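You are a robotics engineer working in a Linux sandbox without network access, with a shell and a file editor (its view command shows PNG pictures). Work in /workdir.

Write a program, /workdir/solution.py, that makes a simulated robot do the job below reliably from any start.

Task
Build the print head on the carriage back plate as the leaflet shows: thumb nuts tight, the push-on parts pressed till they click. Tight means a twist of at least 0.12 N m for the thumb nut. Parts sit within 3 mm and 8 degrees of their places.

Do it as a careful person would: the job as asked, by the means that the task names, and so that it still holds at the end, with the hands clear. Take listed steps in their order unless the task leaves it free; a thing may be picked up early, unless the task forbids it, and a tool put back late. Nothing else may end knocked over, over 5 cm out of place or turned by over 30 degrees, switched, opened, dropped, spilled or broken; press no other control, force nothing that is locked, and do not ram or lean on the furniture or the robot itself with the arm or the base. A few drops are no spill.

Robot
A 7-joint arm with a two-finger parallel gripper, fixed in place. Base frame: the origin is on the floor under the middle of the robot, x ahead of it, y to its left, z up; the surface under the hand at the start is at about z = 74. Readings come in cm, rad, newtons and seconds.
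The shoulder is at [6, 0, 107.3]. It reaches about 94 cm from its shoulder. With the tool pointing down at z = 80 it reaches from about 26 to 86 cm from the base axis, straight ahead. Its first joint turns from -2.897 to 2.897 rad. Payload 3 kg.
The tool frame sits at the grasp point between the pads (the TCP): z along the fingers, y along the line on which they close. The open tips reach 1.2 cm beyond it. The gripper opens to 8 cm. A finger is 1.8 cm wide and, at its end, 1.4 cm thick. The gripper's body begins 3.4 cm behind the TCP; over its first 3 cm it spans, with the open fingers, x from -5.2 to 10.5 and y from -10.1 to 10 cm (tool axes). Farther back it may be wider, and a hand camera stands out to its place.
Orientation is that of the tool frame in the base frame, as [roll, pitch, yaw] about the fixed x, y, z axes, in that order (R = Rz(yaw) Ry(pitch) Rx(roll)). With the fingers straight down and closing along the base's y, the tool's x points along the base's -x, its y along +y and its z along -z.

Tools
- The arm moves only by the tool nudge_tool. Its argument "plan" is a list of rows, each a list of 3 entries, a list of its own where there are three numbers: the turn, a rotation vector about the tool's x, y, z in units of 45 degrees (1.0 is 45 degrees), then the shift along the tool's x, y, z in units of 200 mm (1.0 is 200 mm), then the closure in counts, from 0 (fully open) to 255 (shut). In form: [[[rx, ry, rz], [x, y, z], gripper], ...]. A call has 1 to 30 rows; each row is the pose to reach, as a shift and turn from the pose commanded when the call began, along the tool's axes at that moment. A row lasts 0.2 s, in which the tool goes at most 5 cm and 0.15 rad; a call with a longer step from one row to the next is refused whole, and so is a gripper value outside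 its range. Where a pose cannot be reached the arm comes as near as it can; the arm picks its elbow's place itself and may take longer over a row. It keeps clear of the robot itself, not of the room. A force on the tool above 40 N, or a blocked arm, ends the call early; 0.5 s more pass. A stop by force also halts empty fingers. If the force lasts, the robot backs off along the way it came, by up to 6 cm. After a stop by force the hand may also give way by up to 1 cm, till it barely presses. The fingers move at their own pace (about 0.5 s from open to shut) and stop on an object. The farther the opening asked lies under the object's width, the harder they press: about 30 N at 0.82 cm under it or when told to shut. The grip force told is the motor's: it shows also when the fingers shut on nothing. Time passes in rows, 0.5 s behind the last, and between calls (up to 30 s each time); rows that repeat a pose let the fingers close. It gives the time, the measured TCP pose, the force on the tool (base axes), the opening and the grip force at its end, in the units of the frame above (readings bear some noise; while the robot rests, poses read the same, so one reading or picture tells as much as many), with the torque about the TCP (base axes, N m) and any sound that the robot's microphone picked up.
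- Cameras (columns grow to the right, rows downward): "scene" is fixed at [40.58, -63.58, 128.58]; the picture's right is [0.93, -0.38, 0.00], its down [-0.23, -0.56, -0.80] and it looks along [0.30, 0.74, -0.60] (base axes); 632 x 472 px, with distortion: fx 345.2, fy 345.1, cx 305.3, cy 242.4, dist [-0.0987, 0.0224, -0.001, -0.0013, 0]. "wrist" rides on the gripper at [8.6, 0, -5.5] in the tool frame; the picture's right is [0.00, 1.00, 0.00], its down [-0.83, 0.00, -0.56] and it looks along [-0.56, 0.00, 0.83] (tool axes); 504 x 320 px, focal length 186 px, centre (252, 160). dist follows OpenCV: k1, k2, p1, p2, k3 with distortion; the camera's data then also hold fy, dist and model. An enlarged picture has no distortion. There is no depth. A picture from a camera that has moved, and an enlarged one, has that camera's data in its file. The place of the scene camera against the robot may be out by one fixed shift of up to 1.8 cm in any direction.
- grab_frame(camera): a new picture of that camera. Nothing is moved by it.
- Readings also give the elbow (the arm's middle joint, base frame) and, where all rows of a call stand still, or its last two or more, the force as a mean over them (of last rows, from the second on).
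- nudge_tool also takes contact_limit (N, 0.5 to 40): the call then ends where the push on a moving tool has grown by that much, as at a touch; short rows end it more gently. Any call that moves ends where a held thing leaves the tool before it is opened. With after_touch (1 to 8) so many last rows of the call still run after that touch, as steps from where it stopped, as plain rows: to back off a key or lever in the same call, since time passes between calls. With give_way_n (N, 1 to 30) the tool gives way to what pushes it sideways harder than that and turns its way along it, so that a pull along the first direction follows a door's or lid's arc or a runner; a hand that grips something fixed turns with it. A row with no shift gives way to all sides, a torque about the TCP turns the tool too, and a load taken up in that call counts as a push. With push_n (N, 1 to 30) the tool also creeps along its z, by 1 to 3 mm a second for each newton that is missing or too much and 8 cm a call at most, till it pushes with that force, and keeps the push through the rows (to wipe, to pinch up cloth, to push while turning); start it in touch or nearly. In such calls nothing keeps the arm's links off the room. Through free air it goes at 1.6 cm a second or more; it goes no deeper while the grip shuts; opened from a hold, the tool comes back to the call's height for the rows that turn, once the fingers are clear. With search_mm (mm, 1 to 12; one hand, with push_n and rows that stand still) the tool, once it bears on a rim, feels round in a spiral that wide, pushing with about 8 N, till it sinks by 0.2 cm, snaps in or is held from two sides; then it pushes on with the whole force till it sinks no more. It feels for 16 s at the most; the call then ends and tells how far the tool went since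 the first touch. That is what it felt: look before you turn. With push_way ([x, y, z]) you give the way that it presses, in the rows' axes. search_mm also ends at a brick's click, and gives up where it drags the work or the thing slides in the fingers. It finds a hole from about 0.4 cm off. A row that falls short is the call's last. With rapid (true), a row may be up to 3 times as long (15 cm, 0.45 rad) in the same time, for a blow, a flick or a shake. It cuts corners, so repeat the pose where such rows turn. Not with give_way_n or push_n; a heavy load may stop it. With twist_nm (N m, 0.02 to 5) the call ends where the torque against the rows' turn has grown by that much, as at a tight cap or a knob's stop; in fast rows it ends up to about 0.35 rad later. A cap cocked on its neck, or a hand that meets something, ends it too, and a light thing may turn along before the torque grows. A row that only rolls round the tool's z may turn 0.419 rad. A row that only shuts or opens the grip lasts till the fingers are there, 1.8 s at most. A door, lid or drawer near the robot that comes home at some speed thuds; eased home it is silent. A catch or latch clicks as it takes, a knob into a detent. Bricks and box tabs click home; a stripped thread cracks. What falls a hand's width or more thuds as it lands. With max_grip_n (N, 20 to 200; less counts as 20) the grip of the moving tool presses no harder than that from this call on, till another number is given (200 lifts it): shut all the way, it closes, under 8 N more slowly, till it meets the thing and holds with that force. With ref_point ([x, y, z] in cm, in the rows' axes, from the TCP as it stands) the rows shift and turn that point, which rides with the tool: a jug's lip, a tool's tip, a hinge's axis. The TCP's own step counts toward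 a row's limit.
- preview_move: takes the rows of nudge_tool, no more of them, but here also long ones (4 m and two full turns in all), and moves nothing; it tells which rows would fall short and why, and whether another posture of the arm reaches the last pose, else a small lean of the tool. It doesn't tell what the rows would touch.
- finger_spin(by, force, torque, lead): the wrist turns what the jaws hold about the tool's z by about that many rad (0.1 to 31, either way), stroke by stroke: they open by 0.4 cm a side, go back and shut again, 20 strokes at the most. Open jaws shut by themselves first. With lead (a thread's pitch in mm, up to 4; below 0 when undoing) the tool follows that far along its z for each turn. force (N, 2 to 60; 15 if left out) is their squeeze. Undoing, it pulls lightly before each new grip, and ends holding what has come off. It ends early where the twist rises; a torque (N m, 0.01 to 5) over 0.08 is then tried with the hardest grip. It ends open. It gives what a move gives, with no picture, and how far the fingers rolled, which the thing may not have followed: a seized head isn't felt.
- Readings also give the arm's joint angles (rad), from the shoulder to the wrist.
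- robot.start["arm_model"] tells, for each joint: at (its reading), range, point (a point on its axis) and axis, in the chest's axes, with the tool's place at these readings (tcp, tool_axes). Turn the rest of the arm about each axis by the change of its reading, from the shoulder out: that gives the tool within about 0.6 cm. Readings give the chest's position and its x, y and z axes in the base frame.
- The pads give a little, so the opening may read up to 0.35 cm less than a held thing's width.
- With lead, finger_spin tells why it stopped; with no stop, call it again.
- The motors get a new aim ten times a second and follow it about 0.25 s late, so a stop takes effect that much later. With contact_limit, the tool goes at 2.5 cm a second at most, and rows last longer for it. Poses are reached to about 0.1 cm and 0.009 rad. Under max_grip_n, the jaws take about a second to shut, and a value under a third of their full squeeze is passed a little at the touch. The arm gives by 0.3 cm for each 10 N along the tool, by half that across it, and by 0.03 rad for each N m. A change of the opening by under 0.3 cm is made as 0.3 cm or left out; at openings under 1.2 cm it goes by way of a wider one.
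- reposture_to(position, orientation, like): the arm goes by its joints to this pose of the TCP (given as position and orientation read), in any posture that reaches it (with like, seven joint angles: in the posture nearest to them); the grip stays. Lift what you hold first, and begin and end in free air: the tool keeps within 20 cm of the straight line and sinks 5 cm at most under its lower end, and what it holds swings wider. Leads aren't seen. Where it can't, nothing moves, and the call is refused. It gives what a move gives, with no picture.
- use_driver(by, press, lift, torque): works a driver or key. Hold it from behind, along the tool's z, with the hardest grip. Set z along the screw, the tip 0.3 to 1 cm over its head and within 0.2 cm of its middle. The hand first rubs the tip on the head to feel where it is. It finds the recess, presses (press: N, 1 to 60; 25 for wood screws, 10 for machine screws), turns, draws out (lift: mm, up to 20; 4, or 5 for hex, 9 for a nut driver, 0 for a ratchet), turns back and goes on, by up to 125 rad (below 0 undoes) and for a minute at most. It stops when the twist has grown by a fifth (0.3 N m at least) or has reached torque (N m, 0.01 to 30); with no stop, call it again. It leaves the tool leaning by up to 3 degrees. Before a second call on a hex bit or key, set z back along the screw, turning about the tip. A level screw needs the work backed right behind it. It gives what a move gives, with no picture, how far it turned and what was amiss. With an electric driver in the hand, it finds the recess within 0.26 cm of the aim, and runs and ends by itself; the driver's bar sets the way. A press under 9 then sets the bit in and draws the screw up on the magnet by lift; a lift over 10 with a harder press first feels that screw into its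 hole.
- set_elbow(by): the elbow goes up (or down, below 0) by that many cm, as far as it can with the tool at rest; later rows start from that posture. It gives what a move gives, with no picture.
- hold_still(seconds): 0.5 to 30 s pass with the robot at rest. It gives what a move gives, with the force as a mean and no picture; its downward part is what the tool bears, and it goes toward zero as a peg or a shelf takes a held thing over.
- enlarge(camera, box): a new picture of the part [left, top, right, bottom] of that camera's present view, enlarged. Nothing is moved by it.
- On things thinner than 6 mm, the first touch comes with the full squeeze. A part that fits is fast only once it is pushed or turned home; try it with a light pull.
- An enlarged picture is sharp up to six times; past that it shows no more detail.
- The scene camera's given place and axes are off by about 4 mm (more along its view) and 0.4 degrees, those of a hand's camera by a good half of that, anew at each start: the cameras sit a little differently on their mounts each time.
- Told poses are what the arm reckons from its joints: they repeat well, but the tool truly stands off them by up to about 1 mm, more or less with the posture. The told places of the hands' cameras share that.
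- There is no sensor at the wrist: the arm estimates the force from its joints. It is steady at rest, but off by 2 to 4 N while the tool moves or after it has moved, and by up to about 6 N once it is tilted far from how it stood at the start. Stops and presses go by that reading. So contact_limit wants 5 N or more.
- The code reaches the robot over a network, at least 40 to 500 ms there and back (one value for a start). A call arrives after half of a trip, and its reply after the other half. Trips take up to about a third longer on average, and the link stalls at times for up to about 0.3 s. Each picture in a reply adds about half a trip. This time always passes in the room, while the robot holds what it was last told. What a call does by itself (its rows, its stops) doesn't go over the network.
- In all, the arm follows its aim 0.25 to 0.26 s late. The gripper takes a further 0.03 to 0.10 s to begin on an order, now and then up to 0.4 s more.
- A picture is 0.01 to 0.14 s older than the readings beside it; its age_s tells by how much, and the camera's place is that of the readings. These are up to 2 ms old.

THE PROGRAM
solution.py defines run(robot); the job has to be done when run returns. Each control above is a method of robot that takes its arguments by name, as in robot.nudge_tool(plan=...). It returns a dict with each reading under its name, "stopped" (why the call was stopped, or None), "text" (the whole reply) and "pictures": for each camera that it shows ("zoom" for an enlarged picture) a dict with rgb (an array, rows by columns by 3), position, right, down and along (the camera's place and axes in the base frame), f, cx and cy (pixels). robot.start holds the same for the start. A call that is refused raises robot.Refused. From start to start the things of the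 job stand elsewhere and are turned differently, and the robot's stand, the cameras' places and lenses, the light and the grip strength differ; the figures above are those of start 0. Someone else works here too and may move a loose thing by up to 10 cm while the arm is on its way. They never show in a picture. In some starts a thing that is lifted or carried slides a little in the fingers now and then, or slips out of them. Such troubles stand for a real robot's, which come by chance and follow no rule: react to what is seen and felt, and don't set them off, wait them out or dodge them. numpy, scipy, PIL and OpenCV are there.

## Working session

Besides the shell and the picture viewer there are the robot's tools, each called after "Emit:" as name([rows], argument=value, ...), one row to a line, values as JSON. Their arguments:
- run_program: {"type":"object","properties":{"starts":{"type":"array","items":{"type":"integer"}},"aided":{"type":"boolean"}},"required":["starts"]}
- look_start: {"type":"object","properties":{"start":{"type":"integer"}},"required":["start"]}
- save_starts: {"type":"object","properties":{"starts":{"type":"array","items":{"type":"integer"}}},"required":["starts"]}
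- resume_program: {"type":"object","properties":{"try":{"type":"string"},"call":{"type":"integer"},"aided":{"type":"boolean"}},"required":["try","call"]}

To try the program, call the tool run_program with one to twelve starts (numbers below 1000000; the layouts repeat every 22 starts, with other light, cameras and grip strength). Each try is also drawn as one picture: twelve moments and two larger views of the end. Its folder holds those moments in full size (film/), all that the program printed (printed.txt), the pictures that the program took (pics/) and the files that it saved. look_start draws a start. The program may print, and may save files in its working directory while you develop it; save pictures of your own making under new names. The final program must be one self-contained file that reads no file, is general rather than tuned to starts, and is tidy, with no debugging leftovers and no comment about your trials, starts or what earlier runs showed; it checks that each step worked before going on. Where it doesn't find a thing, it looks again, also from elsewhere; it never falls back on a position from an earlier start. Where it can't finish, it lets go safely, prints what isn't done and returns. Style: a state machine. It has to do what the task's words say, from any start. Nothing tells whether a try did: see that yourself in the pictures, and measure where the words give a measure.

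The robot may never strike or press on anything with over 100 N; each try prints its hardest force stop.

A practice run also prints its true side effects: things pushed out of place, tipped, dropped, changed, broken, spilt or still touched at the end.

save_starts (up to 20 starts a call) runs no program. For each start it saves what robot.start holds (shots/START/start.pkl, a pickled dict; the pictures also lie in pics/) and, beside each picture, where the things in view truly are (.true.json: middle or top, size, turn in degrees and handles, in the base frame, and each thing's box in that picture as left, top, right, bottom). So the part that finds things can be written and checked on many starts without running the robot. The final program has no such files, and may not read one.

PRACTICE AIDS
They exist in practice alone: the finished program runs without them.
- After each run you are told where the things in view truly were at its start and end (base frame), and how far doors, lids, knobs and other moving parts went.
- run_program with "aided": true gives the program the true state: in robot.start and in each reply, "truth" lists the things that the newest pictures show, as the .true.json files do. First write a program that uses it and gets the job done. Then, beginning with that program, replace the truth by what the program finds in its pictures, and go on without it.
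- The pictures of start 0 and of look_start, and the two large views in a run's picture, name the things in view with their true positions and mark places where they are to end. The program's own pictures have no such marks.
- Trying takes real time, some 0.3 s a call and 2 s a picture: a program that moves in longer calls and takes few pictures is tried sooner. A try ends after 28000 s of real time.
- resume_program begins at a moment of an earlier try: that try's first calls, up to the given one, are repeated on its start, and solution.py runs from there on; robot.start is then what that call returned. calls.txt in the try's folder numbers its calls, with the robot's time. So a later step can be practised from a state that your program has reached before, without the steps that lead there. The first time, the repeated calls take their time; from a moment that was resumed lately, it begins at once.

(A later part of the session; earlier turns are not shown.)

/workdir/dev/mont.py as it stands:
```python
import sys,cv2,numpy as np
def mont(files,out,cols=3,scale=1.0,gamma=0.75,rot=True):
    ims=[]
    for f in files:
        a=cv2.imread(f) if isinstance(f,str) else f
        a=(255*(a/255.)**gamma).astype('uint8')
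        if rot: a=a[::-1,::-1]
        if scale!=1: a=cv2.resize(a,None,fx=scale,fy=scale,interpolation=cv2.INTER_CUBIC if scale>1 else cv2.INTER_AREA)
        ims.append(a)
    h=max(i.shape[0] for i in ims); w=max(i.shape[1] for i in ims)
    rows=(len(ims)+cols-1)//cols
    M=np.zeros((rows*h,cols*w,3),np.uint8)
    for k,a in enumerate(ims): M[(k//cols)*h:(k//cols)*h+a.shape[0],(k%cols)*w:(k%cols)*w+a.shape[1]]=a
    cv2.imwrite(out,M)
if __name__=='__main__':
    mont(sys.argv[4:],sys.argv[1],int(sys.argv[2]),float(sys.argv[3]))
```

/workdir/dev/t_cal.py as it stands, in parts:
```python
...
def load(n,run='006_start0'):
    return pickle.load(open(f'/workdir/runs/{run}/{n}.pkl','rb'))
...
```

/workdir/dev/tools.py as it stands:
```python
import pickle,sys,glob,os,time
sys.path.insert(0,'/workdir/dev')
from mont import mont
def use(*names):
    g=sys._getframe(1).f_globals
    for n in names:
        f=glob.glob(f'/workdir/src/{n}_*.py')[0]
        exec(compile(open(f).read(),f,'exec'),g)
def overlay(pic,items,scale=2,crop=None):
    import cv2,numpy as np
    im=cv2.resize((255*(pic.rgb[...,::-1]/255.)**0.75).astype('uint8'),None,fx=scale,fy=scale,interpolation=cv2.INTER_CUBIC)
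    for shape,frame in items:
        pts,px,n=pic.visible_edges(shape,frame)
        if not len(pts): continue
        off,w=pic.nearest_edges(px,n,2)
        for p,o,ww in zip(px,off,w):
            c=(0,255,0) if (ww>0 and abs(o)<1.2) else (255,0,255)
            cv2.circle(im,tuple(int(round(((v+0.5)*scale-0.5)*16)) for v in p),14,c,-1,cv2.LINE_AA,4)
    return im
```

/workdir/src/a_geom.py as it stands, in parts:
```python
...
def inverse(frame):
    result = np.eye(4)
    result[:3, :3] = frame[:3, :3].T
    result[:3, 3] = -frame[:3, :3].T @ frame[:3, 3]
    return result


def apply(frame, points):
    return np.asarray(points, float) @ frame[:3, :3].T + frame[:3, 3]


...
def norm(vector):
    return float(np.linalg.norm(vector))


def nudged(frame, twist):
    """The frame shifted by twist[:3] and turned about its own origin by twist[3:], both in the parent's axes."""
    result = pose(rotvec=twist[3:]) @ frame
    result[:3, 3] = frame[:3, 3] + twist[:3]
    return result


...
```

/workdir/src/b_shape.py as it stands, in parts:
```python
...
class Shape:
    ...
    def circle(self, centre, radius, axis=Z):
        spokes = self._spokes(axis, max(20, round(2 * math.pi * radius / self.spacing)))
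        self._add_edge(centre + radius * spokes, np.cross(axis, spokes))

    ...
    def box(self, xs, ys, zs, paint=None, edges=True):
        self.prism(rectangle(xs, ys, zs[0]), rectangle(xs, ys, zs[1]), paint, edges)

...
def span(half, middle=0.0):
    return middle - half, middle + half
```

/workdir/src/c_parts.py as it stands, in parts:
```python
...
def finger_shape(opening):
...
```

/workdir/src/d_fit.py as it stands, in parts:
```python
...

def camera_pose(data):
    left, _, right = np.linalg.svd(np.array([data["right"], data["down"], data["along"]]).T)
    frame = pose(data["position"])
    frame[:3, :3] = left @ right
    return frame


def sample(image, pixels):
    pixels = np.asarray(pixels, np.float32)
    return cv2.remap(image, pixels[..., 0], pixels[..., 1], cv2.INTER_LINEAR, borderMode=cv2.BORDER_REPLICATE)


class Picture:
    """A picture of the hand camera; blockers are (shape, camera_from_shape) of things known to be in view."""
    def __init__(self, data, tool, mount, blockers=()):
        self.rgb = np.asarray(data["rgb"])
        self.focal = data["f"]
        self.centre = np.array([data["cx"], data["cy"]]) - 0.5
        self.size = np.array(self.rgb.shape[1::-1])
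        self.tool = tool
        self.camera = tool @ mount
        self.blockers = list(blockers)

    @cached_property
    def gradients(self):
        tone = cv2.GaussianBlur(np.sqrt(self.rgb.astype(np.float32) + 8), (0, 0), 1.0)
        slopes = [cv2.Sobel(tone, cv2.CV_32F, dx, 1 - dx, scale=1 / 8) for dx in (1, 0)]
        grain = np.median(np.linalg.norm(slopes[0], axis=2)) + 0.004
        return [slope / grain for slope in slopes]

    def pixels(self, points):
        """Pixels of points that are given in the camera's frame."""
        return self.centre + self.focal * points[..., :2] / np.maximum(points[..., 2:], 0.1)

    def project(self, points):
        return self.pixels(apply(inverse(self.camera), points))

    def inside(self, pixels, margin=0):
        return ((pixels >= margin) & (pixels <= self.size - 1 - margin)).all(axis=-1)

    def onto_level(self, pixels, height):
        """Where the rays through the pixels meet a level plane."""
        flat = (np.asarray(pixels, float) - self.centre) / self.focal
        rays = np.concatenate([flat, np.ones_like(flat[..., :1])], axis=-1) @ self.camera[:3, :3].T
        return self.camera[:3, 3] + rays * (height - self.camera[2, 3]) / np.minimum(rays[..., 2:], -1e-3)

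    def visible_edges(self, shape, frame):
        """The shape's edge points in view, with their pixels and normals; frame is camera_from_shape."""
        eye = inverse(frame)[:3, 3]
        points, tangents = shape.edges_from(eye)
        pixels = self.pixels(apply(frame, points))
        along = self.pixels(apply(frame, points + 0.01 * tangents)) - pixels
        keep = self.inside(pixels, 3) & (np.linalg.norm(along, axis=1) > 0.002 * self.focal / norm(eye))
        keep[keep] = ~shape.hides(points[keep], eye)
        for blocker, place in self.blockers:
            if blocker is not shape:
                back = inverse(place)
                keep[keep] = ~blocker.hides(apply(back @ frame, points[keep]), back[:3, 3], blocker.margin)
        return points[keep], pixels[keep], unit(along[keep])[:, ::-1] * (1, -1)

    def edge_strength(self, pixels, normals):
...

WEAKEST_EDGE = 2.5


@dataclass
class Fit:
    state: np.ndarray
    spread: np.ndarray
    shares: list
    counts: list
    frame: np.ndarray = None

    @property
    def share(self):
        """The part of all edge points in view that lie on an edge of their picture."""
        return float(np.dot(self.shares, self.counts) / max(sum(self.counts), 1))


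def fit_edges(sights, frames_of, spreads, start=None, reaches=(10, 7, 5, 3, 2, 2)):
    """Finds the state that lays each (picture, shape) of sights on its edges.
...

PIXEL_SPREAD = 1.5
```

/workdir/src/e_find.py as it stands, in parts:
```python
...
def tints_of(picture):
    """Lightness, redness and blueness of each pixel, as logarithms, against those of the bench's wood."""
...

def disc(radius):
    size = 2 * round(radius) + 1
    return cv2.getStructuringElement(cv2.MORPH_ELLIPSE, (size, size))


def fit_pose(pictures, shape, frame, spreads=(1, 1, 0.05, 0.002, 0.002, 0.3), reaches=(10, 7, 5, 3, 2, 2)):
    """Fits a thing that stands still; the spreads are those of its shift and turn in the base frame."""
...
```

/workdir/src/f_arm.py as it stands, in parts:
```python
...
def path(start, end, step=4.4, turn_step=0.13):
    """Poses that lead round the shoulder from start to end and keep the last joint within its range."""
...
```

Emit:
run_program(starts=[1,3,4,6,9,10,14,18])

```text
start 1: the program ran to its end; ended at 28 s after 23 calls; force stops 0; side effects: none; picture: runs/011_start1/film.png
truly, at the start (base frame, cm): carriage wheel middle [37.3, 5.7, 74.5], turned 111.0 degrees; carriage wheel middle [39.3, -0.9, 74.5], turned 16.0 degrees; wheel spacer middle [67.4, -16.1, 74.5], turned 67.0 degrees; carriage wheel middle [77.7, 3.6, 74.5], turned -68.0 degrees; carriage wheel middle [68.5, 26.9, 74.5], turned 4.0 degrees; carriage front plate middle [55.4, -10.7, 75.4], turned -92.0 degrees; hot end middle [68.4, -7.3, 75.1], turned -100.0 degrees; hot end fan middle [48.0, 7.4, 74.5], turned -120.0 degrees; thumb nut middle [69.6, 19.5, 74.6], turned 4.0 degrees; thumb nut middle [60.4, 16.1, 74.7], turned 3.0 degrees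; thumb nut middle [51.4, 16.6, 74.6], turned 85.0 degrees; thumb nut middle [51.9, 25.0, 74.6], turned -110.0 degrees; hot end clamp middle [77.1, 9.3, 74.5], turned -32.0 degrees; fan shroud middle [69.4, 13.0, 76.3], turned -107.0 degrees; fan guard middle [76.4, 16.7, 74.4], turned 17.0 degrees; yellow air duct middle [69.7, -22.7, 75.1], turned 158.0 degrees
truly, at the end (base frame, cm): wheel spacer middle [72.3, 2.6, 74.5], turned -37.0 degrees; carriage wheel middle [37.3, 5.7, 74.5], turned 111.0 degrees; carriage wheel middle [39.3, -0.9, 74.5], turned 16.0 degrees; wheel spacer middle [67.4, -16.1, 74.5], turned 67.0 degrees; carriage wheel middle [77.7, 3.6, 74.5], turned -68.0 degrees; carriage wheel middle [68.5, 26.9, 74.5], turned 4.0 degrees; carriage front plate middle [55.4, -10.7, 75.4], turned -92.0 degrees; hot end middle [68.4, -7.3, 75.1], turned -100.0 degrees; hot end fan middle [48.0, 7.4, 74.5], turned -120.0 degrees; thumb nut middle [69.6, 19.5, 74.6], turned 4.0 degrees; thumb nut middle [60.4, 16.1, 74.7], turned 3.0 degrees; thumb nut middle [51.4, 16.6, 74.6], turned 85.0 degrees; thumb nut middle [51.9, 25.0, 74.6], turned -110.0 degrees; hot end clamp middle [77.1, 9.3, 74.5], turned -32.0 degrees; fan shroud middle [69.4, 13.0, 76.3], turned -107.0 degrees; fan guard middle [76.4, 16.7, 74.4], turned 17.0 degrees
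cal True 0.87 [ 0.054  0.03   0.071 -0.     0.    -0.   ] [ 8.7   0.09 -5.45]
None [0.22, 0.23]
None [0.57, 0.89]
jig [60.51  6.39 74.05] -90.2 [54.88  0.12 74.05]

start 3: the program ran to its end; ended at 17 s after 22 calls; force stops 0; side effects: none; picture: runs/011_start3/film.png
truly, at the start (base frame, cm): carriage wheel middle [25.0, 39.3, 74.5], turned -51.0 degrees; carriage wheel middle [27.3, 56.0, 74.5], turned 80.0 degrees; carriage wheel middle [21.2, 43.5, 74.5], turned -123.0 degrees; carriage wheel middle [30.8, 59.3, 74.5], turned 135.0 degrees; carriage front plate middle [50.2, 27.5, 75.4], turned -60.0 degrees; hot end middle [36.4, 30.5, 75.1], turned -27.0 degrees; hot end fan middle [34.9, 39.4, 74.5], turned -46.0 degrees; thumb nut middle [51.2, 41.5, 74.6], turned -21.0 degrees; thumb nut middle [30.3, 45.8, 74.6], turned 47.0 degrees; thumb nut middle [22.1, 51.6, 74.6], turned -119.0 degrees; hot end clamp middle [39.8, 72.4, 74.5], turned -92.0 degrees; fan shroud middle [56.5, 58.4, 76.3], turned 101.0 degrees; fan guard middle [32.2, 81.6, 74.4], turned 24.0 degrees; yellow air duct middle [72.2, 44.5, 75.1], turned -1.0 degrees; green air duct middle [58.8, 41.8, 75.1], turned 147.0 degrees
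truly, at the end (base frame, cm): carriage wheel middle [25.0, 39.3, 74.5], turned -51.0 degrees; wheel spacer middle [49.7, 60.9, 74.5], turned -124.0 degrees; carriage wheel middle [27.3, 56.0, 74.5], turned 80.0 degrees; wheel spacer middle [57.9, 49.3, 74.5], turned 141.0 degrees; carriage wheel middle [21.2, 43.5, 74.5], turned -123.0 degrees; carriage wheel middle [30.8, 59.3, 74.5], turned 135.0 degrees; carriage front plate middle [50.2, 27.5, 75.4], turned -60.0 degrees; hot end middle [36.4, 30.5, 75.1], turned -27.0 degrees; hot end fan middle [34.9, 39.4, 74.5], turned -46.0 degrees; thumb nut middle [51.2, 41.5, 74.6], turned -21.0 degrees; thumb nut middle [30.3, 45.8, 74.6], turned 47.0 degrees; thumb nut middle [22.1, 51.6, 74.6], turned -119.0 degrees; thumb nut middle [48.8, 66.0, 74.6], turned -26.0 degrees; hot end clamp middle [39.8, 72.4, 74.5], turned -92.0 degrees; fan shroud middle [56.5, 58.4, 76.3], turned 101.0 degrees; fan guard middle [32.2, 81.6, 74.4], turned 24.0 degrees
cal True 0.85 [-0.36  -0.208  0.135  0.003 -0.    -0.002] [ 8.28 -0.06 -5.38]
None [0.58, 0.89]
jig [41.74 50.7  73.93] -45.2 [62.04  0.96 73.93]

start 4: the program ran to its end; ended at 25 s after 23 calls; force stops 0; side effects: none; picture: runs/011_start4/film.png
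truly, at the start (base frame, cm): wheel spacer middle [65.3, -2.4, 74.5], turned -86.0 degrees; carriage wheel middle [41.3, 25.6, 74.5], turned 25.0 degrees; wheel spacer middle [44.7, 20.6, 74.5], turned -70.0 degrees; carriage wheel middle [69.0, 21.8, 74.5], turned -124.0 degrees; wheel spacer middle [61.5, -18.1, 74.5], turned -160.0 degrees; carriage wheel middle [51.4, 17.3, 74.5], turned -11.0 degrees; wheel spacer middle [48.8, 22.2, 74.5], turned -132.0 degrees; carriage wheel middle [81.8, 35.3, 74.5], turned 24.0 degrees; carriage front plate middle [37.4, -3.4, 75.4], turned -73.0 degrees; hot end middle [70.5, -4.2, 75.1], turned 159.0 degrees; hot end fan middle [57.2, 24.4, 74.5], turned 113.0 degrees; thumb nut middle [38.6, 19.3, 74.6], turned -30.0 degrees; thumb nut middle [63.4, 25.8, 74.6], turned 135.0 degrees; thumb nut middle [74.1, 5.1, 74.6], turned 112.0 degrees; thumb nut middle [54.4, 29.8, 74.6], turned 80.0 degrees; hot end clamp middle [77.8, -1.5, 74.5], turned 57.0 degrees
truly, at the end (base frame, cm): wheel spacer middle [65.3, -2.4, 74.5], turned -86.0 degrees; carriage wheel middle [41.3, 25.6, 74.5], turned 25.0 degrees; carriage wheel middle [69.0, 21.8, 74.5], turned -124.0 degrees; wheel spacer middle [61.5, -18.1, 74.5], turned -160.0 degrees; carriage wheel middle [51.4, 17.3, 74.5], turned -11.0 degrees; carriage front plate middle [37.4, -3.4, 75.4], turned -73.0 degrees; hot end middle [70.5, -4.2, 75.1], turned 159.0 degrees; hot end fan middle [57.2, 24.4, 74.5], turned 113.0 degrees; thumb nut middle [38.6, 19.3, 74.6], turned -30.0 degrees; thumb nut middle [74.1, 5.1, 74.6], turned 112.0 degrees; hot end clamp middle [77.8, -1.5, 74.5], turned 57.0 degrees; fan shroud middle [64.9, 32.8, 76.3], turned 64.0 degrees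; fan guard middle [48.1, 8.3, 74.4], turned 167.0 degrees; yellow air duct middle [52.4, -5.7, 75.1], turned 76.0 degrees; green air duct middle [78.1, -14.5, 75.1], turned 162.0 degrees; fan cover middle [61.5, -27.5, 76.9], turned -180.0 degrees
cal True 0.66 [-0.156 -0.043  0.248  0.001  0.    -0.   ] [ 8.33  0.11 -5.29]
None [0.63, 0.91]
None [0.32, 0.34]
jig [60.91 11.22 73.86] -90.2 [56.05  0.2  73.86]

start 6: the program ran to its end; ended at 21 s after 24 calls; force stops 0; side effects: none; picture: runs/011_start6/film.png
truly, at the start (base frame, cm): wheel spacer middle [44.2, 66.7, 74.5], turned -124.0 degrees; carriage wheel middle [26.6, 53.0, 74.5], turned 20.0 degrees; wheel spacer middle [28.1, 63.2, 74.5], turned -32.0 degrees; carriage wheel middle [24.5, 69.9, 74.5], turned -103.0 degrees; wheel spacer middle [53.5, 64.0, 74.5], turned 97.0 degrees; carriage wheel middle [42.1, 78.1, 74.5], turned 55.0 degrees; wheel spacer middle [30.8, 44.4, 74.5], turned -126.0 degrees; carriage wheel middle [29.3, 48.9, 74.5], turned -143.0 degrees; carriage front plate middle [52.7, 42.1, 75.4], turned -45.0 degrees; hot end middle [65.2, 59.8, 75.1], turned -125.0 degrees; hot end fan middle [41.1, 34.2, 74.5], turned -42.0 degrees; thumb nut middle [36.0, 70.2, 74.6], turned -2.0 degrees; thumb nut middle [45.2, 74.2, 74.6], turned 154.0 degrees; thumb nut middle [36.0, 48.8, 74.6], turned -130.0 degrees; thumb nut middle [52.7, 68.7, 74.6], turned 30.0 degrees; hot end clamp middle [56.5, 50.6, 74.5], turned -41.0 degrees
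truly, at the end (base frame, cm): wheel spacer middle [44.2, 66.7, 74.5], turned -124.0 degrees; carriage wheel middle [26.6, 53.0, 74.5], turned 20.0 degrees; wheel spacer middle [28.1, 63.2, 74.5], turned -32.0 degrees; carriage wheel middle [24.5, 69.9, 74.5], turned -103.0 degrees; wheel spacer middle [53.5, 64.0, 74.5], turned 97.0 degrees; carriage wheel middle [42.1, 78.1, 74.5], turned 55.0 degrees; wheel spacer middle [30.8, 44.4, 74.5], turned -126.0 degrees; carriage wheel middle [29.3, 48.9, 74.5], turned -143.0 degrees; carriage front plate middle [52.7, 42.1, 75.4], turned -45.0 degrees; hot end middle [65.2, 59.8, 75.1], turned -125.0 degrees; hot end fan middle [41.1, 34.2, 74.5], turned -42.0 degrees; thumb nut middle [36.0, 70.2, 74.6], turned -2.0 degrees; thumb nut middle [45.2, 74.2, 74.6], turned 154.0 degrees; thumb nut middle [36.0, 48.8, 74.6], turned -130.0 degrees; thumb nut middle [52.7, 68.7, 74.6], turned 30.0 degrees; hot end clamp middle [56.5, 50.6, 74.5], turned -41.0 degrees
cal False 0.44 [-0.606 -0.016  0.098  0.002 -0.    -0.001] [ 8.15 -0.01 -5.43]
1.5852845074834436 [0.5, 0.77]
jig [41.24 58.86 73.72] -45.0 [68.61  1.03 73.72]

start 9: the program ran to its end; ended at 33 s after 29 calls; force stops 0; side effects: none; picture: runs/011_start9/film.png
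truly, at the start (base frame, cm): wheel spacer middle [37.2, 65.3, 74.5], turned -30.0 degrees; carriage wheel middle [14.9, 64.3, 74.5], turned -125.0 degrees; carriage wheel middle [4.3, 48.6, 74.5], turned 23.0 degrees; wheel spacer middle [45.8, 68.9, 74.5], turned 128.0 degrees; carriage wheel middle [37.5, 49.0, 74.5], turned 139.0 degrees; carriage wheel middle [36.4, 72.9, 74.5], turned 60.0 degrees; carriage front plate middle [42.4, 40.9, 75.4], turned 42.0 degrees; hot end middle [20.4, 50.1, 75.1], turned 30.0 degrees; hot end fan middle [24.8, 83.5, 74.5], turned -87.0 degrees; thumb nut middle [14.8, 74.0, 74.6], turned 30.0 degrees; thumb nut middle [11.1, 77.5, 74.6], turned -108.0 degrees; thumb nut middle [40.9, 75.2, 74.6], turned -96.0 degrees; thumb nut middle [40.9, 68.3, 74.6], turned -25.0 degrees; hot end clamp middle [46.5, 61.3, 74.5], turned -101.0 degrees; fan shroud middle [61.0, 52.2, 76.3], turned 163.0 degrees; fan guard middle [31.5, 79.1, 74.4], turned -70.0 degrees
truly, at the end (base frame, cm): wheel spacer middle [37.2, 65.3, 74.5], turned -30.0 degrees; carriage wheel middle [14.9, 64.3, 74.5], turned -125.0 degrees; wheel spacer middle [39.0, 58.5, 74.5], turned -11.0 degrees; carriage wheel middle [4.3, 48.6, 74.5], turned 23.0 degrees; wheel spacer middle [45.8, 68.9, 74.5], turned 128.0 degrees; carriage wheel middle [37.5, 49.0, 74.5], turned 139.0 degrees; carriage wheel middle [36.4, 72.9, 74.5], turned 60.0 degrees; carriage front plate middle [42.4, 40.9, 75.4], turned 42.0 degrees; hot end middle [20.4, 50.1, 75.1], turned 30.0 degrees; hot end fan middle [24.8, 83.5, 74.5], turned -87.0 degrees; thumb nut middle [14.8, 74.0, 74.6], turned 30.0 degrees; thumb nut middle [11.1, 77.5, 74.6], turned -108.0 degrees; thumb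 nut middle [40.9, 75.2, 74.6], turned -96.0 degrees; thumb nut middle [40.9, 68.3, 74.6], turned -25.0 degrees; hot end clamp middle [46.5, 61.3, 74.5], turned -101.0 degrees; fan shroud middle [61.0, 52.2, 76.3], turned 163.0 degrees
cal True 0.84 [ 0.348  0.028  0.281 -0.     0.    -0.   ] [ 8.8  -0.07 -5.24]
None [0.28, 0.35]
0.3305664469060695 [0.31, 0.27]
0.3305664469060695 [0.07, 0.07]
1.0305664469060694 [0.56, 0.9]
jig [27.52 64.94 74.04] -44.9 [68.41  1.25 74.04]

start 10: the program ran to its end; ended at 24 s after 22 calls; force stops 0; side effects: none; picture: runs/011_start10/film.png
truly, at the start (base frame, cm): wheel spacer middle [3.5, 78.8, 74.5], turned 150.0 degrees; carriage wheel middle [6.8, 44.0, 74.5], turned 21.0 degrees; wheel spacer middle [-7.0, 60.8, 74.5], turned 29.0 degrees; carriage wheel middle [-10.4, 41.9, 74.5], turned 52.0 degrees; wheel spacer middle [22.2, 67.2, 74.5], turned -46.0 degrees; carriage wheel middle [7.7, 51.4, 74.5], turned -8.0 degrees; wheel spacer middle [18.8, 45.6, 74.5], turned 53.0 degrees; carriage wheel middle [-4.9, 76.0, 74.5], turned -171.0 degrees; carriage front plate middle [29.1, 57.3, 75.4], turned -1.0 degrees; hot end middle [30.2, 78.7, 75.1], turned -79.0 degrees; hot end fan middle [16.8, 52.3, 74.5], turned 71.0 degrees; thumb nut middle [-8.5, 53.3, 74.6], turned 5.0 degrees; thumb nut middle [18.1, 78.4, 74.6], turned 174.0 degrees; thumb nut middle [-7.9, 65.5, 74.6], turned -166.0 degrees; thumb nut middle [2.8, 39.2, 74.6], turned 67.0 degrees; hot end clamp middle [13.4, 71.9, 74.5], turned 173.0 degrees
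truly, at the end (base frame, cm): wheel spacer middle [3.5, 78.8, 74.5], turned 150.0 degrees; carriage wheel middle [6.8, 44.0, 74.5], turned 21.0 degrees; carriage wheel middle [-10.4, 41.9, 74.5], turned 52.0 degrees; wheel spacer middle [22.2, 67.2, 74.5], turned -46.0 degrees; wheel spacer middle [18.8, 45.6, 74.5], turned 53.0 degrees; carriage wheel middle [-4.9, 76.0, 74.5], turned -171.0 degrees; carriage front plate middle [29.1, 57.3, 75.4], turned -1.0 degrees; hot end middle [30.2, 78.7, 75.1], turned -79.0 degrees; thumb nut middle [-8.5, 53.3, 74.6], turned 5.0 degrees; thumb nut middle [18.1, 78.4, 74.6], turned 174.0 degrees; thumb nut middle [2.8, 39.2, 74.6], turned 67.0 degrees; hot end clamp middle [13.4, 71.9, 74.5], turned 173.0 degrees; fan shroud middle [34.3, 66.3, 76.3], turned -97.0 degrees; fan guard middle [-2.4, 70.2, 74.4], turned 122.0 degrees; yellow air duct middle [41.5, 63.2, 75.1], turned 131.0 degrees; green air duct middle [20.8, 71.8, 75.1], turned -141.0 degrees
cal False 0.43 [ 0.55  -0.455  0.131  0.     0.001  0.001] [ 9.05 -0.33 -5.38]
None [0.53, 0.83]
jig [ 8.22 60.33 74.16] 0.2 [60.38  1.53 74.16]

start 14: the program ran to its end; ended at 22 s after 23 calls; force stops 0; side effects: none; picture: runs/011_start14/film.png
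truly, at the start (base frame, cm): wheel spacer middle [48.2, 23.8, 74.5], turned 64.0 degrees; carriage wheel middle [42.2, 33.3, 74.5], turned 168.0 degrees; wheel spacer middle [76.0, 42.9, 74.5], turned -68.0 degrees; carriage wheel middle [53.1, 39.8, 74.5], turned -130.0 degrees; carriage wheel middle [74.8, 12.6, 74.5], turned 43.0 degrees; wheel spacer middle [63.9, -8.1, 74.5], turned 29.0 degrees; carriage wheel middle [68.9, 15.9, 74.5], turned 30.0 degrees; carriage front plate middle [66.3, 2.9, 75.4], turned -87.0 degrees; hot end middle [53.7, -5.9, 75.1], turned -50.0 degrees; hot end fan middle [75.5, 26.5, 74.5], turned 152.0 degrees; thumb nut middle [74.0, 17.9, 74.6], turned -127.0 degrees; thumb nut middle [68.3, 35.4, 74.6], turned -97.0 degrees; thumb nut middle [39.5, 38.7, 74.6], turned -16.0 degrees; thumb nut middle [51.9, 30.7, 74.6], turned 43.0 degrees; hot end clamp middle [60.1, 35.7, 74.5], turned -112.0 degrees; fan shroud middle [74.6, -9.3, 76.3], turned -166.0 degrees
truly, at the end (base frame, cm): wheel spacer middle [48.2, 23.8, 74.5], turned 64.0 degrees; carriage wheel middle [42.2, 33.3, 74.5], turned 168.0 degrees; wheel spacer middle [76.0, 42.9, 74.5], turned -68.0 degrees; carriage wheel middle [53.1, 39.8, 74.5], turned -130.0 degrees; wheel spacer middle [74.5, 6.8, 74.5], turned -46.0 degrees; carriage wheel middle [74.8, 12.6, 74.5], turned 43.0 degrees; wheel spacer middle [63.9, -8.1, 74.5], turned 29.0 degrees; carriage wheel middle [68.9, 15.9, 74.5], turned 30.0 degrees; carriage front plate middle [66.3, 2.9, 75.4], turned -87.0 degrees; hot end middle [53.7, -5.9, 75.1], turned -50.0 degrees; hot end fan middle [75.5, 26.5, 74.5], turned 152.0 degrees; thumb nut middle [74.0, 17.9, 74.6], turned -127.0 degrees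; thumb nut middle [68.3, 35.4, 74.6], turned -97.0 degrees; thumb nut middle [39.5, 38.7, 74.6], turned -16.0 degrees; thumb nut middle [51.9, 30.7, 74.6], turned 43.0 degrees; hot end clamp middle [60.1, 35.7, 74.5], turned -112.0 degrees
cal True 0.82 [ 0.069  0.117 -0.213 -0.001  0.001 -0.001] [ 8.5   0.04 -5.74]
None [0.15, 0.19]
None [0.49, 0.83]
jig [60.56 21.55 74.01] -89.9 [58.67  0.38 74.01]

start 18: the program ran to its end; ended at 28 s after 23 calls; force stops 0; side effects: none; picture: runs/011_start18/film.png
truly, at the start (base frame, cm): wheel spacer middle [78.0, 32.3, 74.5], turned 104.0 degrees; carriage wheel middle [51.7, 37.6, 74.5], turned -11.0 degrees; wheel spacer middle [52.2, 32.5, 74.5], turned 88.0 degrees; carriage wheel middle [73.7, 44.1, 74.5], turned -3.0 degrees; wheel spacer middle [76.5, 23.6, 74.5], turned -53.0 degrees; carriage wheel middle [51.9, 25.6, 74.5], turned -114.0 degrees; wheel spacer middle [49.0, 44.0, 74.5], turned 153.0 degrees; carriage wheel middle [44.3, 25.0, 74.5], turned 70.0 degrees; carriage front plate middle [45.5, 12.3, 75.4], turned 45.0 degrees; hot end middle [67.8, 6.8, 75.1], turned 132.0 degrees; hot end fan middle [73.2, 30.5, 74.5], turned -92.0 degrees; thumb nut middle [72.7, 20.9, 74.6], turned 97.0 degrees; thumb nut middle [65.7, 16.2, 74.6], turned 128.0 degrees; thumb nut middle [67.5, 45.4, 74.6], turned -164.0 degrees; thumb nut middle [58.3, 45.4, 74.6], turned 140.0 degrees; hot end clamp middle [70.4, 51.3, 74.5], turned 84.0 degrees
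truly, at the end (base frame, cm): wheel spacer middle [78.0, 32.3, 74.5], turned 104.0 degrees; carriage wheel middle [51.7, 37.6, 74.5], turned -11.0 degrees; wheel spacer middle [52.2, 32.5, 74.5], turned 88.0 degrees; carriage wheel middle [73.7, 44.1, 74.5], turned -3.0 degrees; wheel spacer middle [76.5, 23.6, 74.5], turned -53.0 degrees; carriage wheel middle [51.9, 25.6, 74.5], turned -114.0 degrees; wheel spacer middle [49.0, 44.0, 74.5], turned 153.0 degrees; carriage wheel middle [44.3, 25.0, 74.5], turned 70.0 degrees; carriage front plate middle [45.5, 12.3, 75.4], turned 45.0 degrees; hot end middle [67.8, 6.8, 75.1], turned 132.0 degrees; hot end fan middle [73.2, 30.5, 74.5], turned -92.0 degrees; thumb nut middle [72.7, 20.9, 74.6], turned 97.0 degrees; thumb nut middle [65.7, 16.2, 74.6], turned 128.0 degrees; thumb nut middle [67.5, 45.4, 74.6], turned -164.0 degrees; thumb nut middle [58.3, 45.4, 74.6], turned 140.0 degrees; hot end clamp middle [70.4, 51.3, 74.5], turned 84.0 degrees
cal True 0.66 [-0.284  0.067 -0.111 -0.001 -0.    -0.   ] [ 8.28 -0.12 -5.65]
None [0.65, 0.88]
None [0.25, 0.24]
jig [60.39 31.8  74.19] -89.8 [63.01  0.53 74.19]
```

```bash
cd /workdir/dev; cat >> tools.py <<'EOF'
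def loadp(path):
    import numpy as np
    g=sys._getframe(1).f_globals; d=pickle.load(open(path,'rb'))
    return g['Picture'](d,d['tool'],g['inverse'](d['tool'])@d['camera'])
EOF
cat > t_cal2.py <<'EOF'
from tools import *
use('a','b','c','d','e','f')
ims=[]
for k in (4,6,10,18,9,14):
    P=[loadp(f'/workdir/runs/011_start{k}/cal{j}.pkl') for j in(0,1)]; told=inverse(P[0].tool)@P[0].camera
    F=finger_shape(8.0); fr=lambda s:[inverse(nudged(told,s))]*2
    fits=[fit_edges([(p,F) for p in P],fr,[.3]*3+[.003]*3,(x,y,z,0,0,0),(20,14,10,7,5,3,2,2)) for x in(-.6,0,.6) for y in(-.3,0,.3) for z in (0,)]
    b=max(fits,key=lambda f:f.share); print(k,told[:3,3].round(2),b.state.round(3),np.round([f.share for f in fits],2))
    ims+=[overlay(p,[(F,fr(b.state)[0])],.9) for p in P]
mont(ims,'/workdir/pics/a.png',4,gamma=1)
EOF
python3 t_cal2.py
```

```text
4 [ 8.49  0.15 -5.54] [-0.156 -0.043  0.248  0.001  0.    -0.   ] [0.22 0.24 0.28 0.31 0.66 0.54 0.19 0.47 0.46]
6 [ 8.75  0.   -5.53] [-0.612 -0.013 -0.03   0.002 -0.    -0.001] [0.3  0.41 0.3  0.26 0.39 0.26 0.19 0.17 0.2 ]
10 [ 8.5   0.12 -5.51] [ 0.55  -0.455  0.131  0.     0.001  0.001] [0.18 0.18 0.18 0.43 0.25 0.28 0.43 0.34 0.34]
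18 [ 8.56 -0.19 -5.54] [ 0.073 -0.181 -0.096  0.002  0.    -0.001] [0.43 0.44 0.39 0.48 0.48 0.41 0.31 0.24 0.14]
9 [ 8.45 -0.1  -5.52] [ 0.348  0.028  0.281 -0.     0.    -0.   ] [0.1  0.11 0.09 0.24 0.24 0.22 0.58 0.85 0.41]
14 [ 8.43 -0.07 -5.53] [ 0.076  0.117 -0.219 -0.001  0.001 -0.001] [0.24 0.32 0.31 0.51 0.84 0.84 0.25 0.36 0.23]
```

View /workdir/pics/a.png

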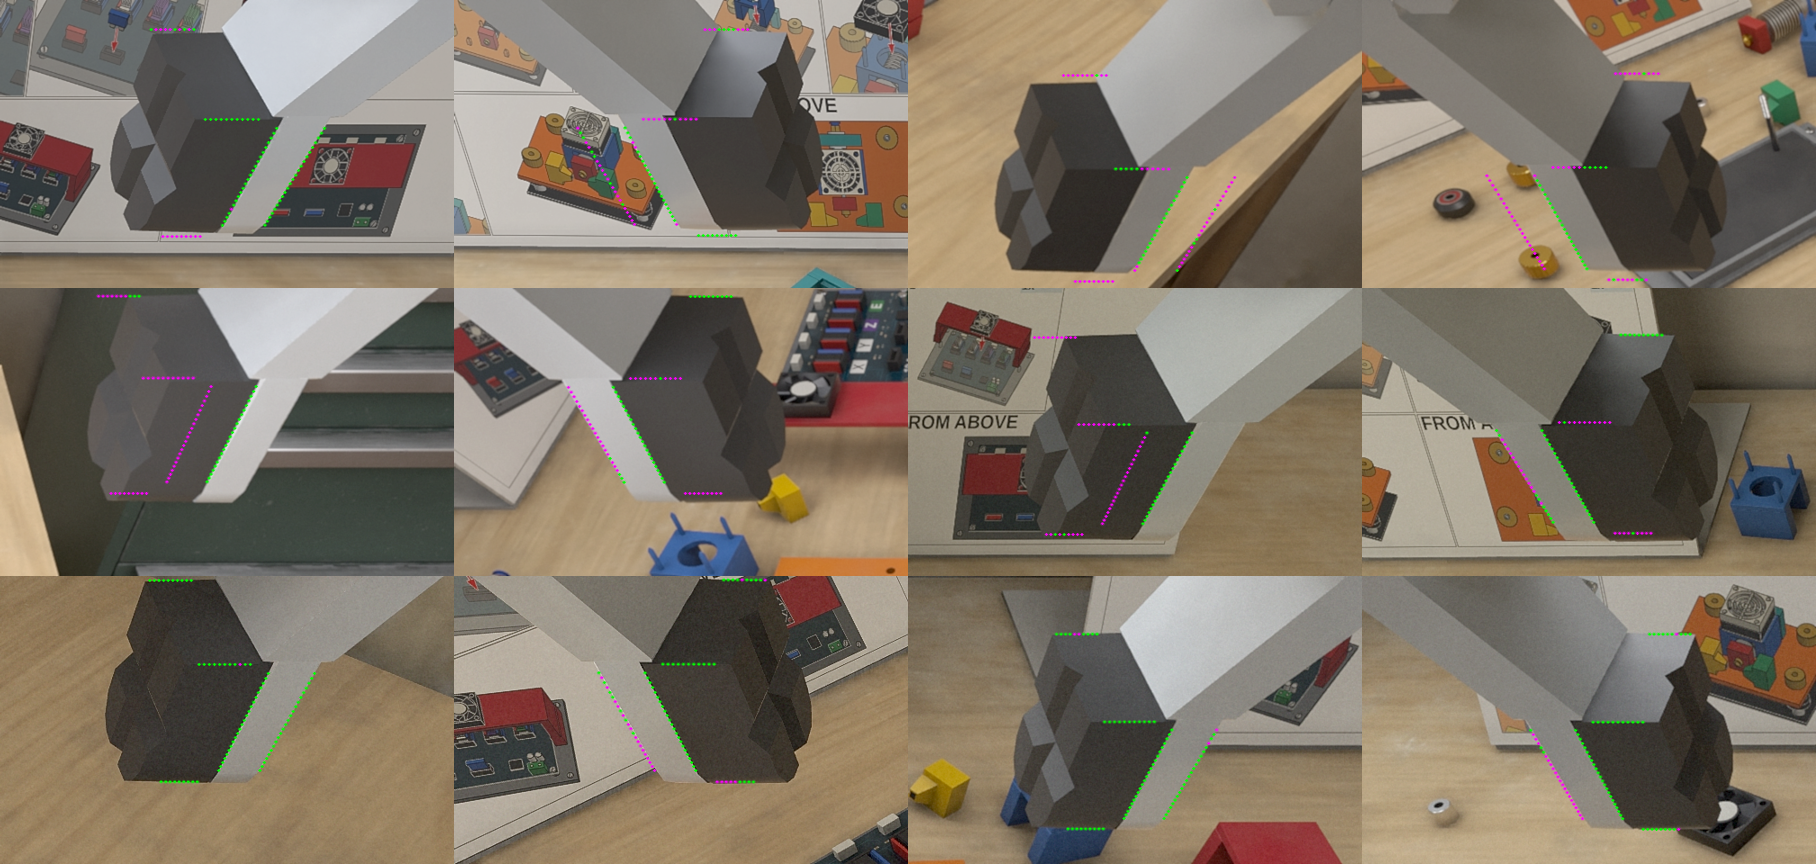

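```bash
cd /workdir; python3 - <<'EOF'
s=open('/workdir/src/d_fit.py').read()
s=s.replace('''        self.blockers = list(blockers)
''','''        self.blockers = list(blockers)
        self._spread_maps = {}
''')
s=s.replace('''    def pixels(self, points):
        """Pixels of''','''    @cached_property
    def edge_maps(self):
        """For each of some directions, how sure it is that an edge runs across it: from 0 to 1 for each pixel."""
        right, down = self.gradients
        xx, xy, yy = ((first * second).sum(axis=2) for first, second in ((right, right), (right, down), (down, down)))
        maps = []
        for angle in np.arange(DIRECTIONS) * math.pi / DIRECTIONS:
            cos, sin = math.cos(angle), math.sin(angle)
            across = np.abs(cos * cos * xx + 2 * cos * sin * xy + sin * sin * yy)
            strength = np.maximum(np.sqrt(across) - 1.2 * np.sqrt(np.abs(xx + yy - across)) - 1.5, 0)
            maps.append(strength / (strength + 4))
        return maps

    def match(self, shape, frame, offsets, tolerance):
        """How well the shape's edges lie on the picture's within tolerance, if camera_from_shape is shifted by each offset."""
        points, _, normals = self.visible_edges(shape, frame, margin=-40)
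        if len(points) < 10:
            return np.zeros(len(offsets))
        every = slice(None, None, math.ceil(len(points) / 160))
        radius = int(np.clip(round(tolerance * self.focal / frame[2, 3]), 1, 20))
        if radius not in self._spread_maps:
            spread = [cv2.GaussianBlur(cv2.dilate(one, disc(radius)), (0, 0), radius / 2) for one in self.edge_maps]
            self._spread_maps[radius] = np.pad(spread, ((0, 0), (1, 1), (1, 1)), constant_values=0.2)
        directions = np.round(np.arctan2(normals[every, 1], normals[every, 0]) * DIRECTIONS / math.pi).astype(int) % DIRECTIONS
        moved = (apply(frame, points[every]) + offsets[:, None]).astype(np.float32)
        columns, rows = np.moveaxis(np.clip(self.pixels(moved) + 1.5, 0, self.size + 1).astype(int), 2, 0)
        return self._spread_maps[radius][directions, rows, columns].mean(axis=1)

    def pixels(self, points):
        """Pixels of''')
s=s.replace('def visible_edges(self, shape, frame):','def visible_edges(self, shape, frame, margin=3):').replace('self.inside(pixels, 3) &','self.inside(pixels, margin) &')
s=s.replace('''WEAKEST_EDGE = 2.5


@data''','''@data''').replace('''

PIXEL_SPREAD = 1.5
''','')
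s=s.replace('''

def camera_pose(data):''','''
WEAKEST_EDGE = 2.5
PIXEL_SPREAD = 1.5
DIRECTIONS = 8


def disc(radius):
    size = 2 * round(radius) + 1
    return cv2.getStructuringElement(cv2.MORPH_ELLIPSE, (size, size))


def lattice(step, reaches):
    """Points at even steps that reach so far from zero along x, y and z."""
    axes = [step * np.arange(-round(reach / step), round(reach / step) + 1) for reach in reaches]
    return np.stack(np.meshgrid(*axes), axis=-1).reshape(-1, 3)


def camera_pose(data):''')
open('/workdir/src/d_fit.py','w').write(s)
s=open('/workdir/src/e_find.py').read()
s=s.replace('''def disc(radius):
    size = 2 * round(radius) + 1
    return cv2.getStructuringElement(cv2.MORPH_ELLIPSE, (size, size))


''','')
open('/workdir/src/e_find.py','w').write(s)
EOF
cd dev; cat > t_cal2.py <<'EOF'
from tools import *
use('a','b','c','d','e','f')
ims=[]
for k in (4,6,10,18,9,14,1,3):
    P=[loadp(f'/workdir/runs/011_start{k}/cal{j}.pkl') for j in(0,1)]; told=inverse(P[0].tool)@P[0].camera
    F=finger_shape(8.0); fr=lambda s:[inverse(nudged(told,s))]*2
    t=time.time(); off=lattice(.08,(.8,.8,.8)); sc=sum(p.match(F,inverse(told),-off@told[:3,:3],.05) for p in P)
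    b=fit_edges([(p,F) for p in P],fr,[.3]*3+[.003]*3,(*off[sc.argmax()],0,0,0),(7,5,3,2,2))
    print(k,pickle.load(open(f'/workdir/shots/{k}/start.pkl','rb'))['gripper_width'],told[:3,3].round(2),b.state.round(3),nudged(told,b.state)[:3,3].round(2),round(b.share,2),sc.max().round(2),round(time.time()-t,2))
    ims+=[overlay(p,[(F,fr(b.state)[0])],.9) for p in P]
mont(ims[:8],'/workdir/pics/a.png',4,gamma=1)
EOF
python3 t_cal2.py; python3 - <<'EOF'
import sys; sys.path.insert(0,'/workdir/dev')
import pickle,numpy as np
from mont import mont
mont([pickle.load(open(f'/workdir/runs/011_start{k}/tile{j}.pkl','rb'))['rgb'][...,::-1] for k in(6,) for j in (6,7,8,5,4,3,0,1,2)],'/workdir/pics/b.png',3,gamma=1)
EOF
```

```text
4 8.0 [ 8.49  0.15 -5.54] [ 0.2    0.188  0.04   0.002 -0.001 -0.002] [ 8.69  0.34 -5.5 ] 0.93 1.81 0.19
6 8.01 [ 8.75  0.   -5.53] [ 0.096 -0.026 -0.523  0.002 -0.    -0.001] [ 8.85 -0.02 -6.06] 0.8 1.69 0.15
10 8.0 [ 8.5   0.12 -5.51] [ 0.16  -0.219  0.317 -0.001  0.001 -0.   ] [ 8.66 -0.1  -5.19] 0.92 1.64 0.15
18 8.01 [ 8.56 -0.19 -5.54] [-0.289  0.071  0.126 -0.001 -0.001  0.   ] [ 8.27 -0.12 -5.41] 0.92 1.68 0.15
9 8.0 [ 8.45 -0.1  -5.52] [ 0.348  0.028  0.281 -0.     0.    -0.   ] [ 8.8  -0.07 -5.24] 0.84 1.44 0.14
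14 7.99 [ 8.43 -0.07 -5.53] [ 0.076  0.117 -0.219 -0.001  0.001 -0.001] [ 8.51  0.04 -5.75] 0.84 1.56 0.15
1 8.0 [ 8.65  0.06 -5.52] [ 0.054  0.03   0.072 -0.     0.    -0.   ] [ 8.7   0.09 -5.45] 0.87 1.66 0.14
3 8.0 [ 8.64  0.14 -5.51] [-0.36  -0.208  0.135  0.003 -0.    -0.002] [ 8.28 -0.06 -5.38] 0.85 1.64 0.14
```

View /workdir/pics/b.png

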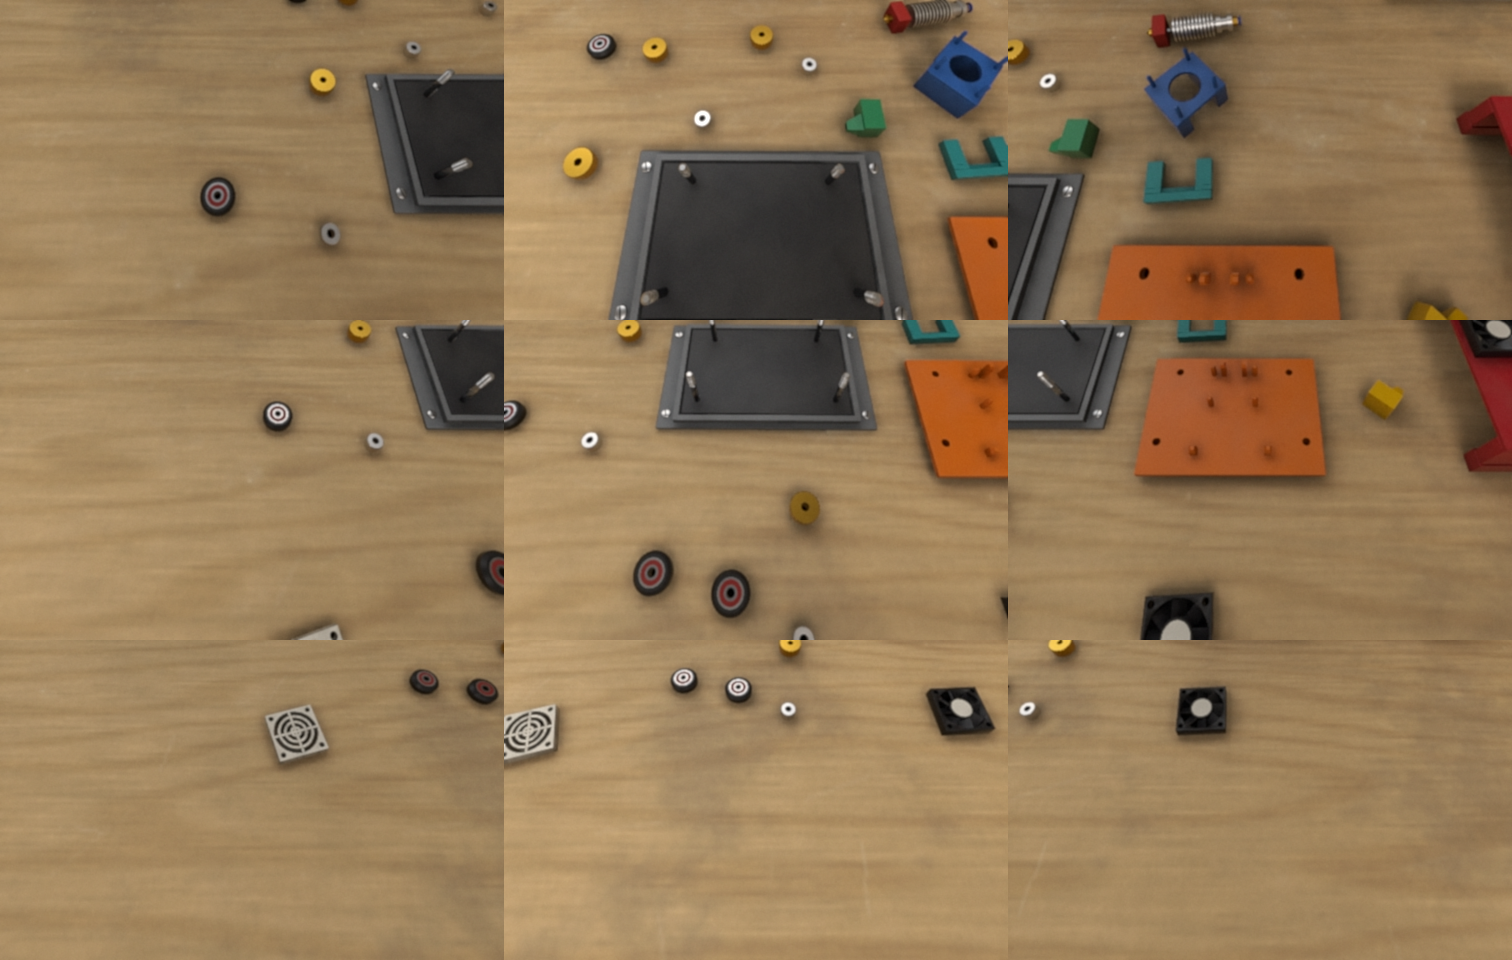

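```bash
cd /workdir/dev; cat > t_leaf.py <<'EOF'
from tools import *
use('a','b','c','d','e','f')
d=pickle.load(open('/workdir/runs/005_start0/m0.pkl','rb')); C=camera_pose(d); p=Picture(d,C,np.eye(4))
px=np.array([[303,1118],[1823,1108],[360,72],[1745,68]],float); px=p.size-1-px
B=p.onto_level(px[:2],74.2); print(B,norm(B[0]-B[1]))
for z in (85,90,92,94,96,98): T=p.onto_level(px[2:],z); print(z,T.round(1).tolist(),round(norm(T[0]-T[1]),1))
import json
from collections import defaultdict
name={'carriage wheel':'wheel','wheel spacer':'spacer','thumb nut':'nut','carriage front plate':'plate','hot end':'hot','hot end fan':'fan','hot end clamp':'clamp','fan shroud':'shroud','fan guard':'guard','yellow air duct':'yellow','green air duct':'green'}
S=defaultdict(list)
for k in (1,3,4,6,9,10,14,18):
    th={}
    for c in('scene','wrist'):
        for t in json.load(open(f'/workdir/shots/{k}/pics/000_{c}.true.json'))['things']: th[tuple(t['centre'])]=t
    for j in range(9):
        p=loadp(f'/workdir/runs/011_start{k}/tile{j}.pkl'); T=tints_of(p)
        for t in th.values():
            if t['name'] not in name: continue
            n=name[t['name']]; c=np.array(t['centre']); r=dict(wheel=1.05,spacer=.45,nut=.65,plate=3,hot=.5,fan=1.5,clamp=0,shroud=1.6,guard=1.9,yellow=.3,green=.3)[n]
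            a=np.linspace(0,6.28,24); z=t['foot_top_z'][1] if n not in('plate','shroud') else 75 if n=='plate' else 76.9
            P=np.stack([c[0]+r*np.cos(a),c[1]+r*np.sin(a),0*a+z],1); q=p.project(P)
            if not p.inside(q,25).all(): continue
            v=sample(T,q[None])[0]
            if n=='clamp': u,w=q[0].astype(int); v=T[w-22:w+22,u-22:u+22].reshape(-1,3); v=v[v[:,1]<-.4]
            if n=='hot': u,w=q[0].astype(int); v=T[max(w-70,0):w+70,max(u-70,0):u+70].reshape(-1,3); v=v[(v[:,1]>.5)&(v[:,2]>0)]
            if len(v): S[n].append(np.median(v,0))
for n,v in S.items(): print(n,len(v),*np.percentile(v,[5,50,95],axis=0).T.round(2))
EOF
python3 t_leaf.py
```

```text
[[82.50919511 37.64839166 74.2       ]
 [82.70941125 -4.89203482 74.2       ]] 42.540897633662546
85 [[239.3, 115.8, 85.0], [245.2, -98.0, 85.0]] 213.9
90 [[193.3, 90.4, 90.0], [197.6, -67.9, 90.0]] 158.4
92 [[174.9, 80.3, 92.0], [178.6, -55.8, 92.0]] 136.2
94 [[156.5, 70.2, 94.0], [159.6, -43.8, 94.0]] 114.0
96 [[138.1, 60.0, 96.0], [140.6, -31.7, 96.0]] 91.8
98 [[119.7, 49.9, 98.0], [121.6, -19.7, 98.0]] 69.6
wheel 46 [-1.23 -0.76 -0.06] [-0.1  -0.04 -0.  ] [0.04 0.14 0.23]
plate 7 [-0.4  -0.31 -0.22] [0.39 0.41 0.46] [-0.52 -0.3  -0.23]
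fan 11 [-1.95 -1.59 -1.35] [-0.17 -0.14 -0.13] [0.29 0.32 0.34]
nut 47 [-0.59  0.11  0.5 ] [-0.06  0.06  0.13] [-0.81 -0.65 -0.34]
clamp 15 [-0.3  -0.18 -0.05] [-0.96 -0.78 -0.71] [0.28 0.29 0.31]
guard 4 [-0.05  0.13  0.22] [-0.14 -0.13 -0.12] [0.21 0.22 0.23]
hot 10 [-1.11 -1.   -0.88] [0.78 0.87 0.91] [0.17 0.18 0.22]
shroud 4 [-0.58 -0.5  -0.32] [-0.69 -0.62 -0.49] [0.71 0.78 0.8 ]
spacer 38 [-0.28 -0.05  0.41] [-0.16 -0.09  0.  ] [0.01 0.19 0.31]
yellow 2 [0.03 0.05 0.07] [0.08 0.08 0.08] [-1.68 -1.66 -1.63]
green 1 [-0.12 -0.12 -0.12] [-0.86 -0.86 -0.86] [-0.03 -0.03 -0.03]
```

```bash
cd /workdir; python3 - <<'EOF'
import sys; sys.path.insert(0,'/workdir/dev')
from tools import *
use('a','b','c','d')
ims=[]
B=Shape(.5); B.box(span(3.2),span(10.1),(-10.5,-3.4)); B.box((-5.2,-3),span(4),(-10.5,-3.4)); B.box((6.8,10.5),span(2),(-8,-3.4))
for k in(0,1):
    d=pickle.load(open(f'runs/010_start0/hand{k}.pkl','rb')); p=Picture(d,camera_pose(d),np.eye(4))
    im=cv2.resize((255*(p.rgb[...,::-1]/255.)**.6).astype('u1'),None,fx=1.5,fy=1.5)
    for q in p.project(apply(d['tool'],B.points)): cv2.circle(im,tuple((q*1.5).astype(int)),1,(0,255,0),-1)
    ims.append(im)
mont(ims,'pics/a.png',2,gamma=1,rot=False)
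EOF
```

```text
(no output)
```

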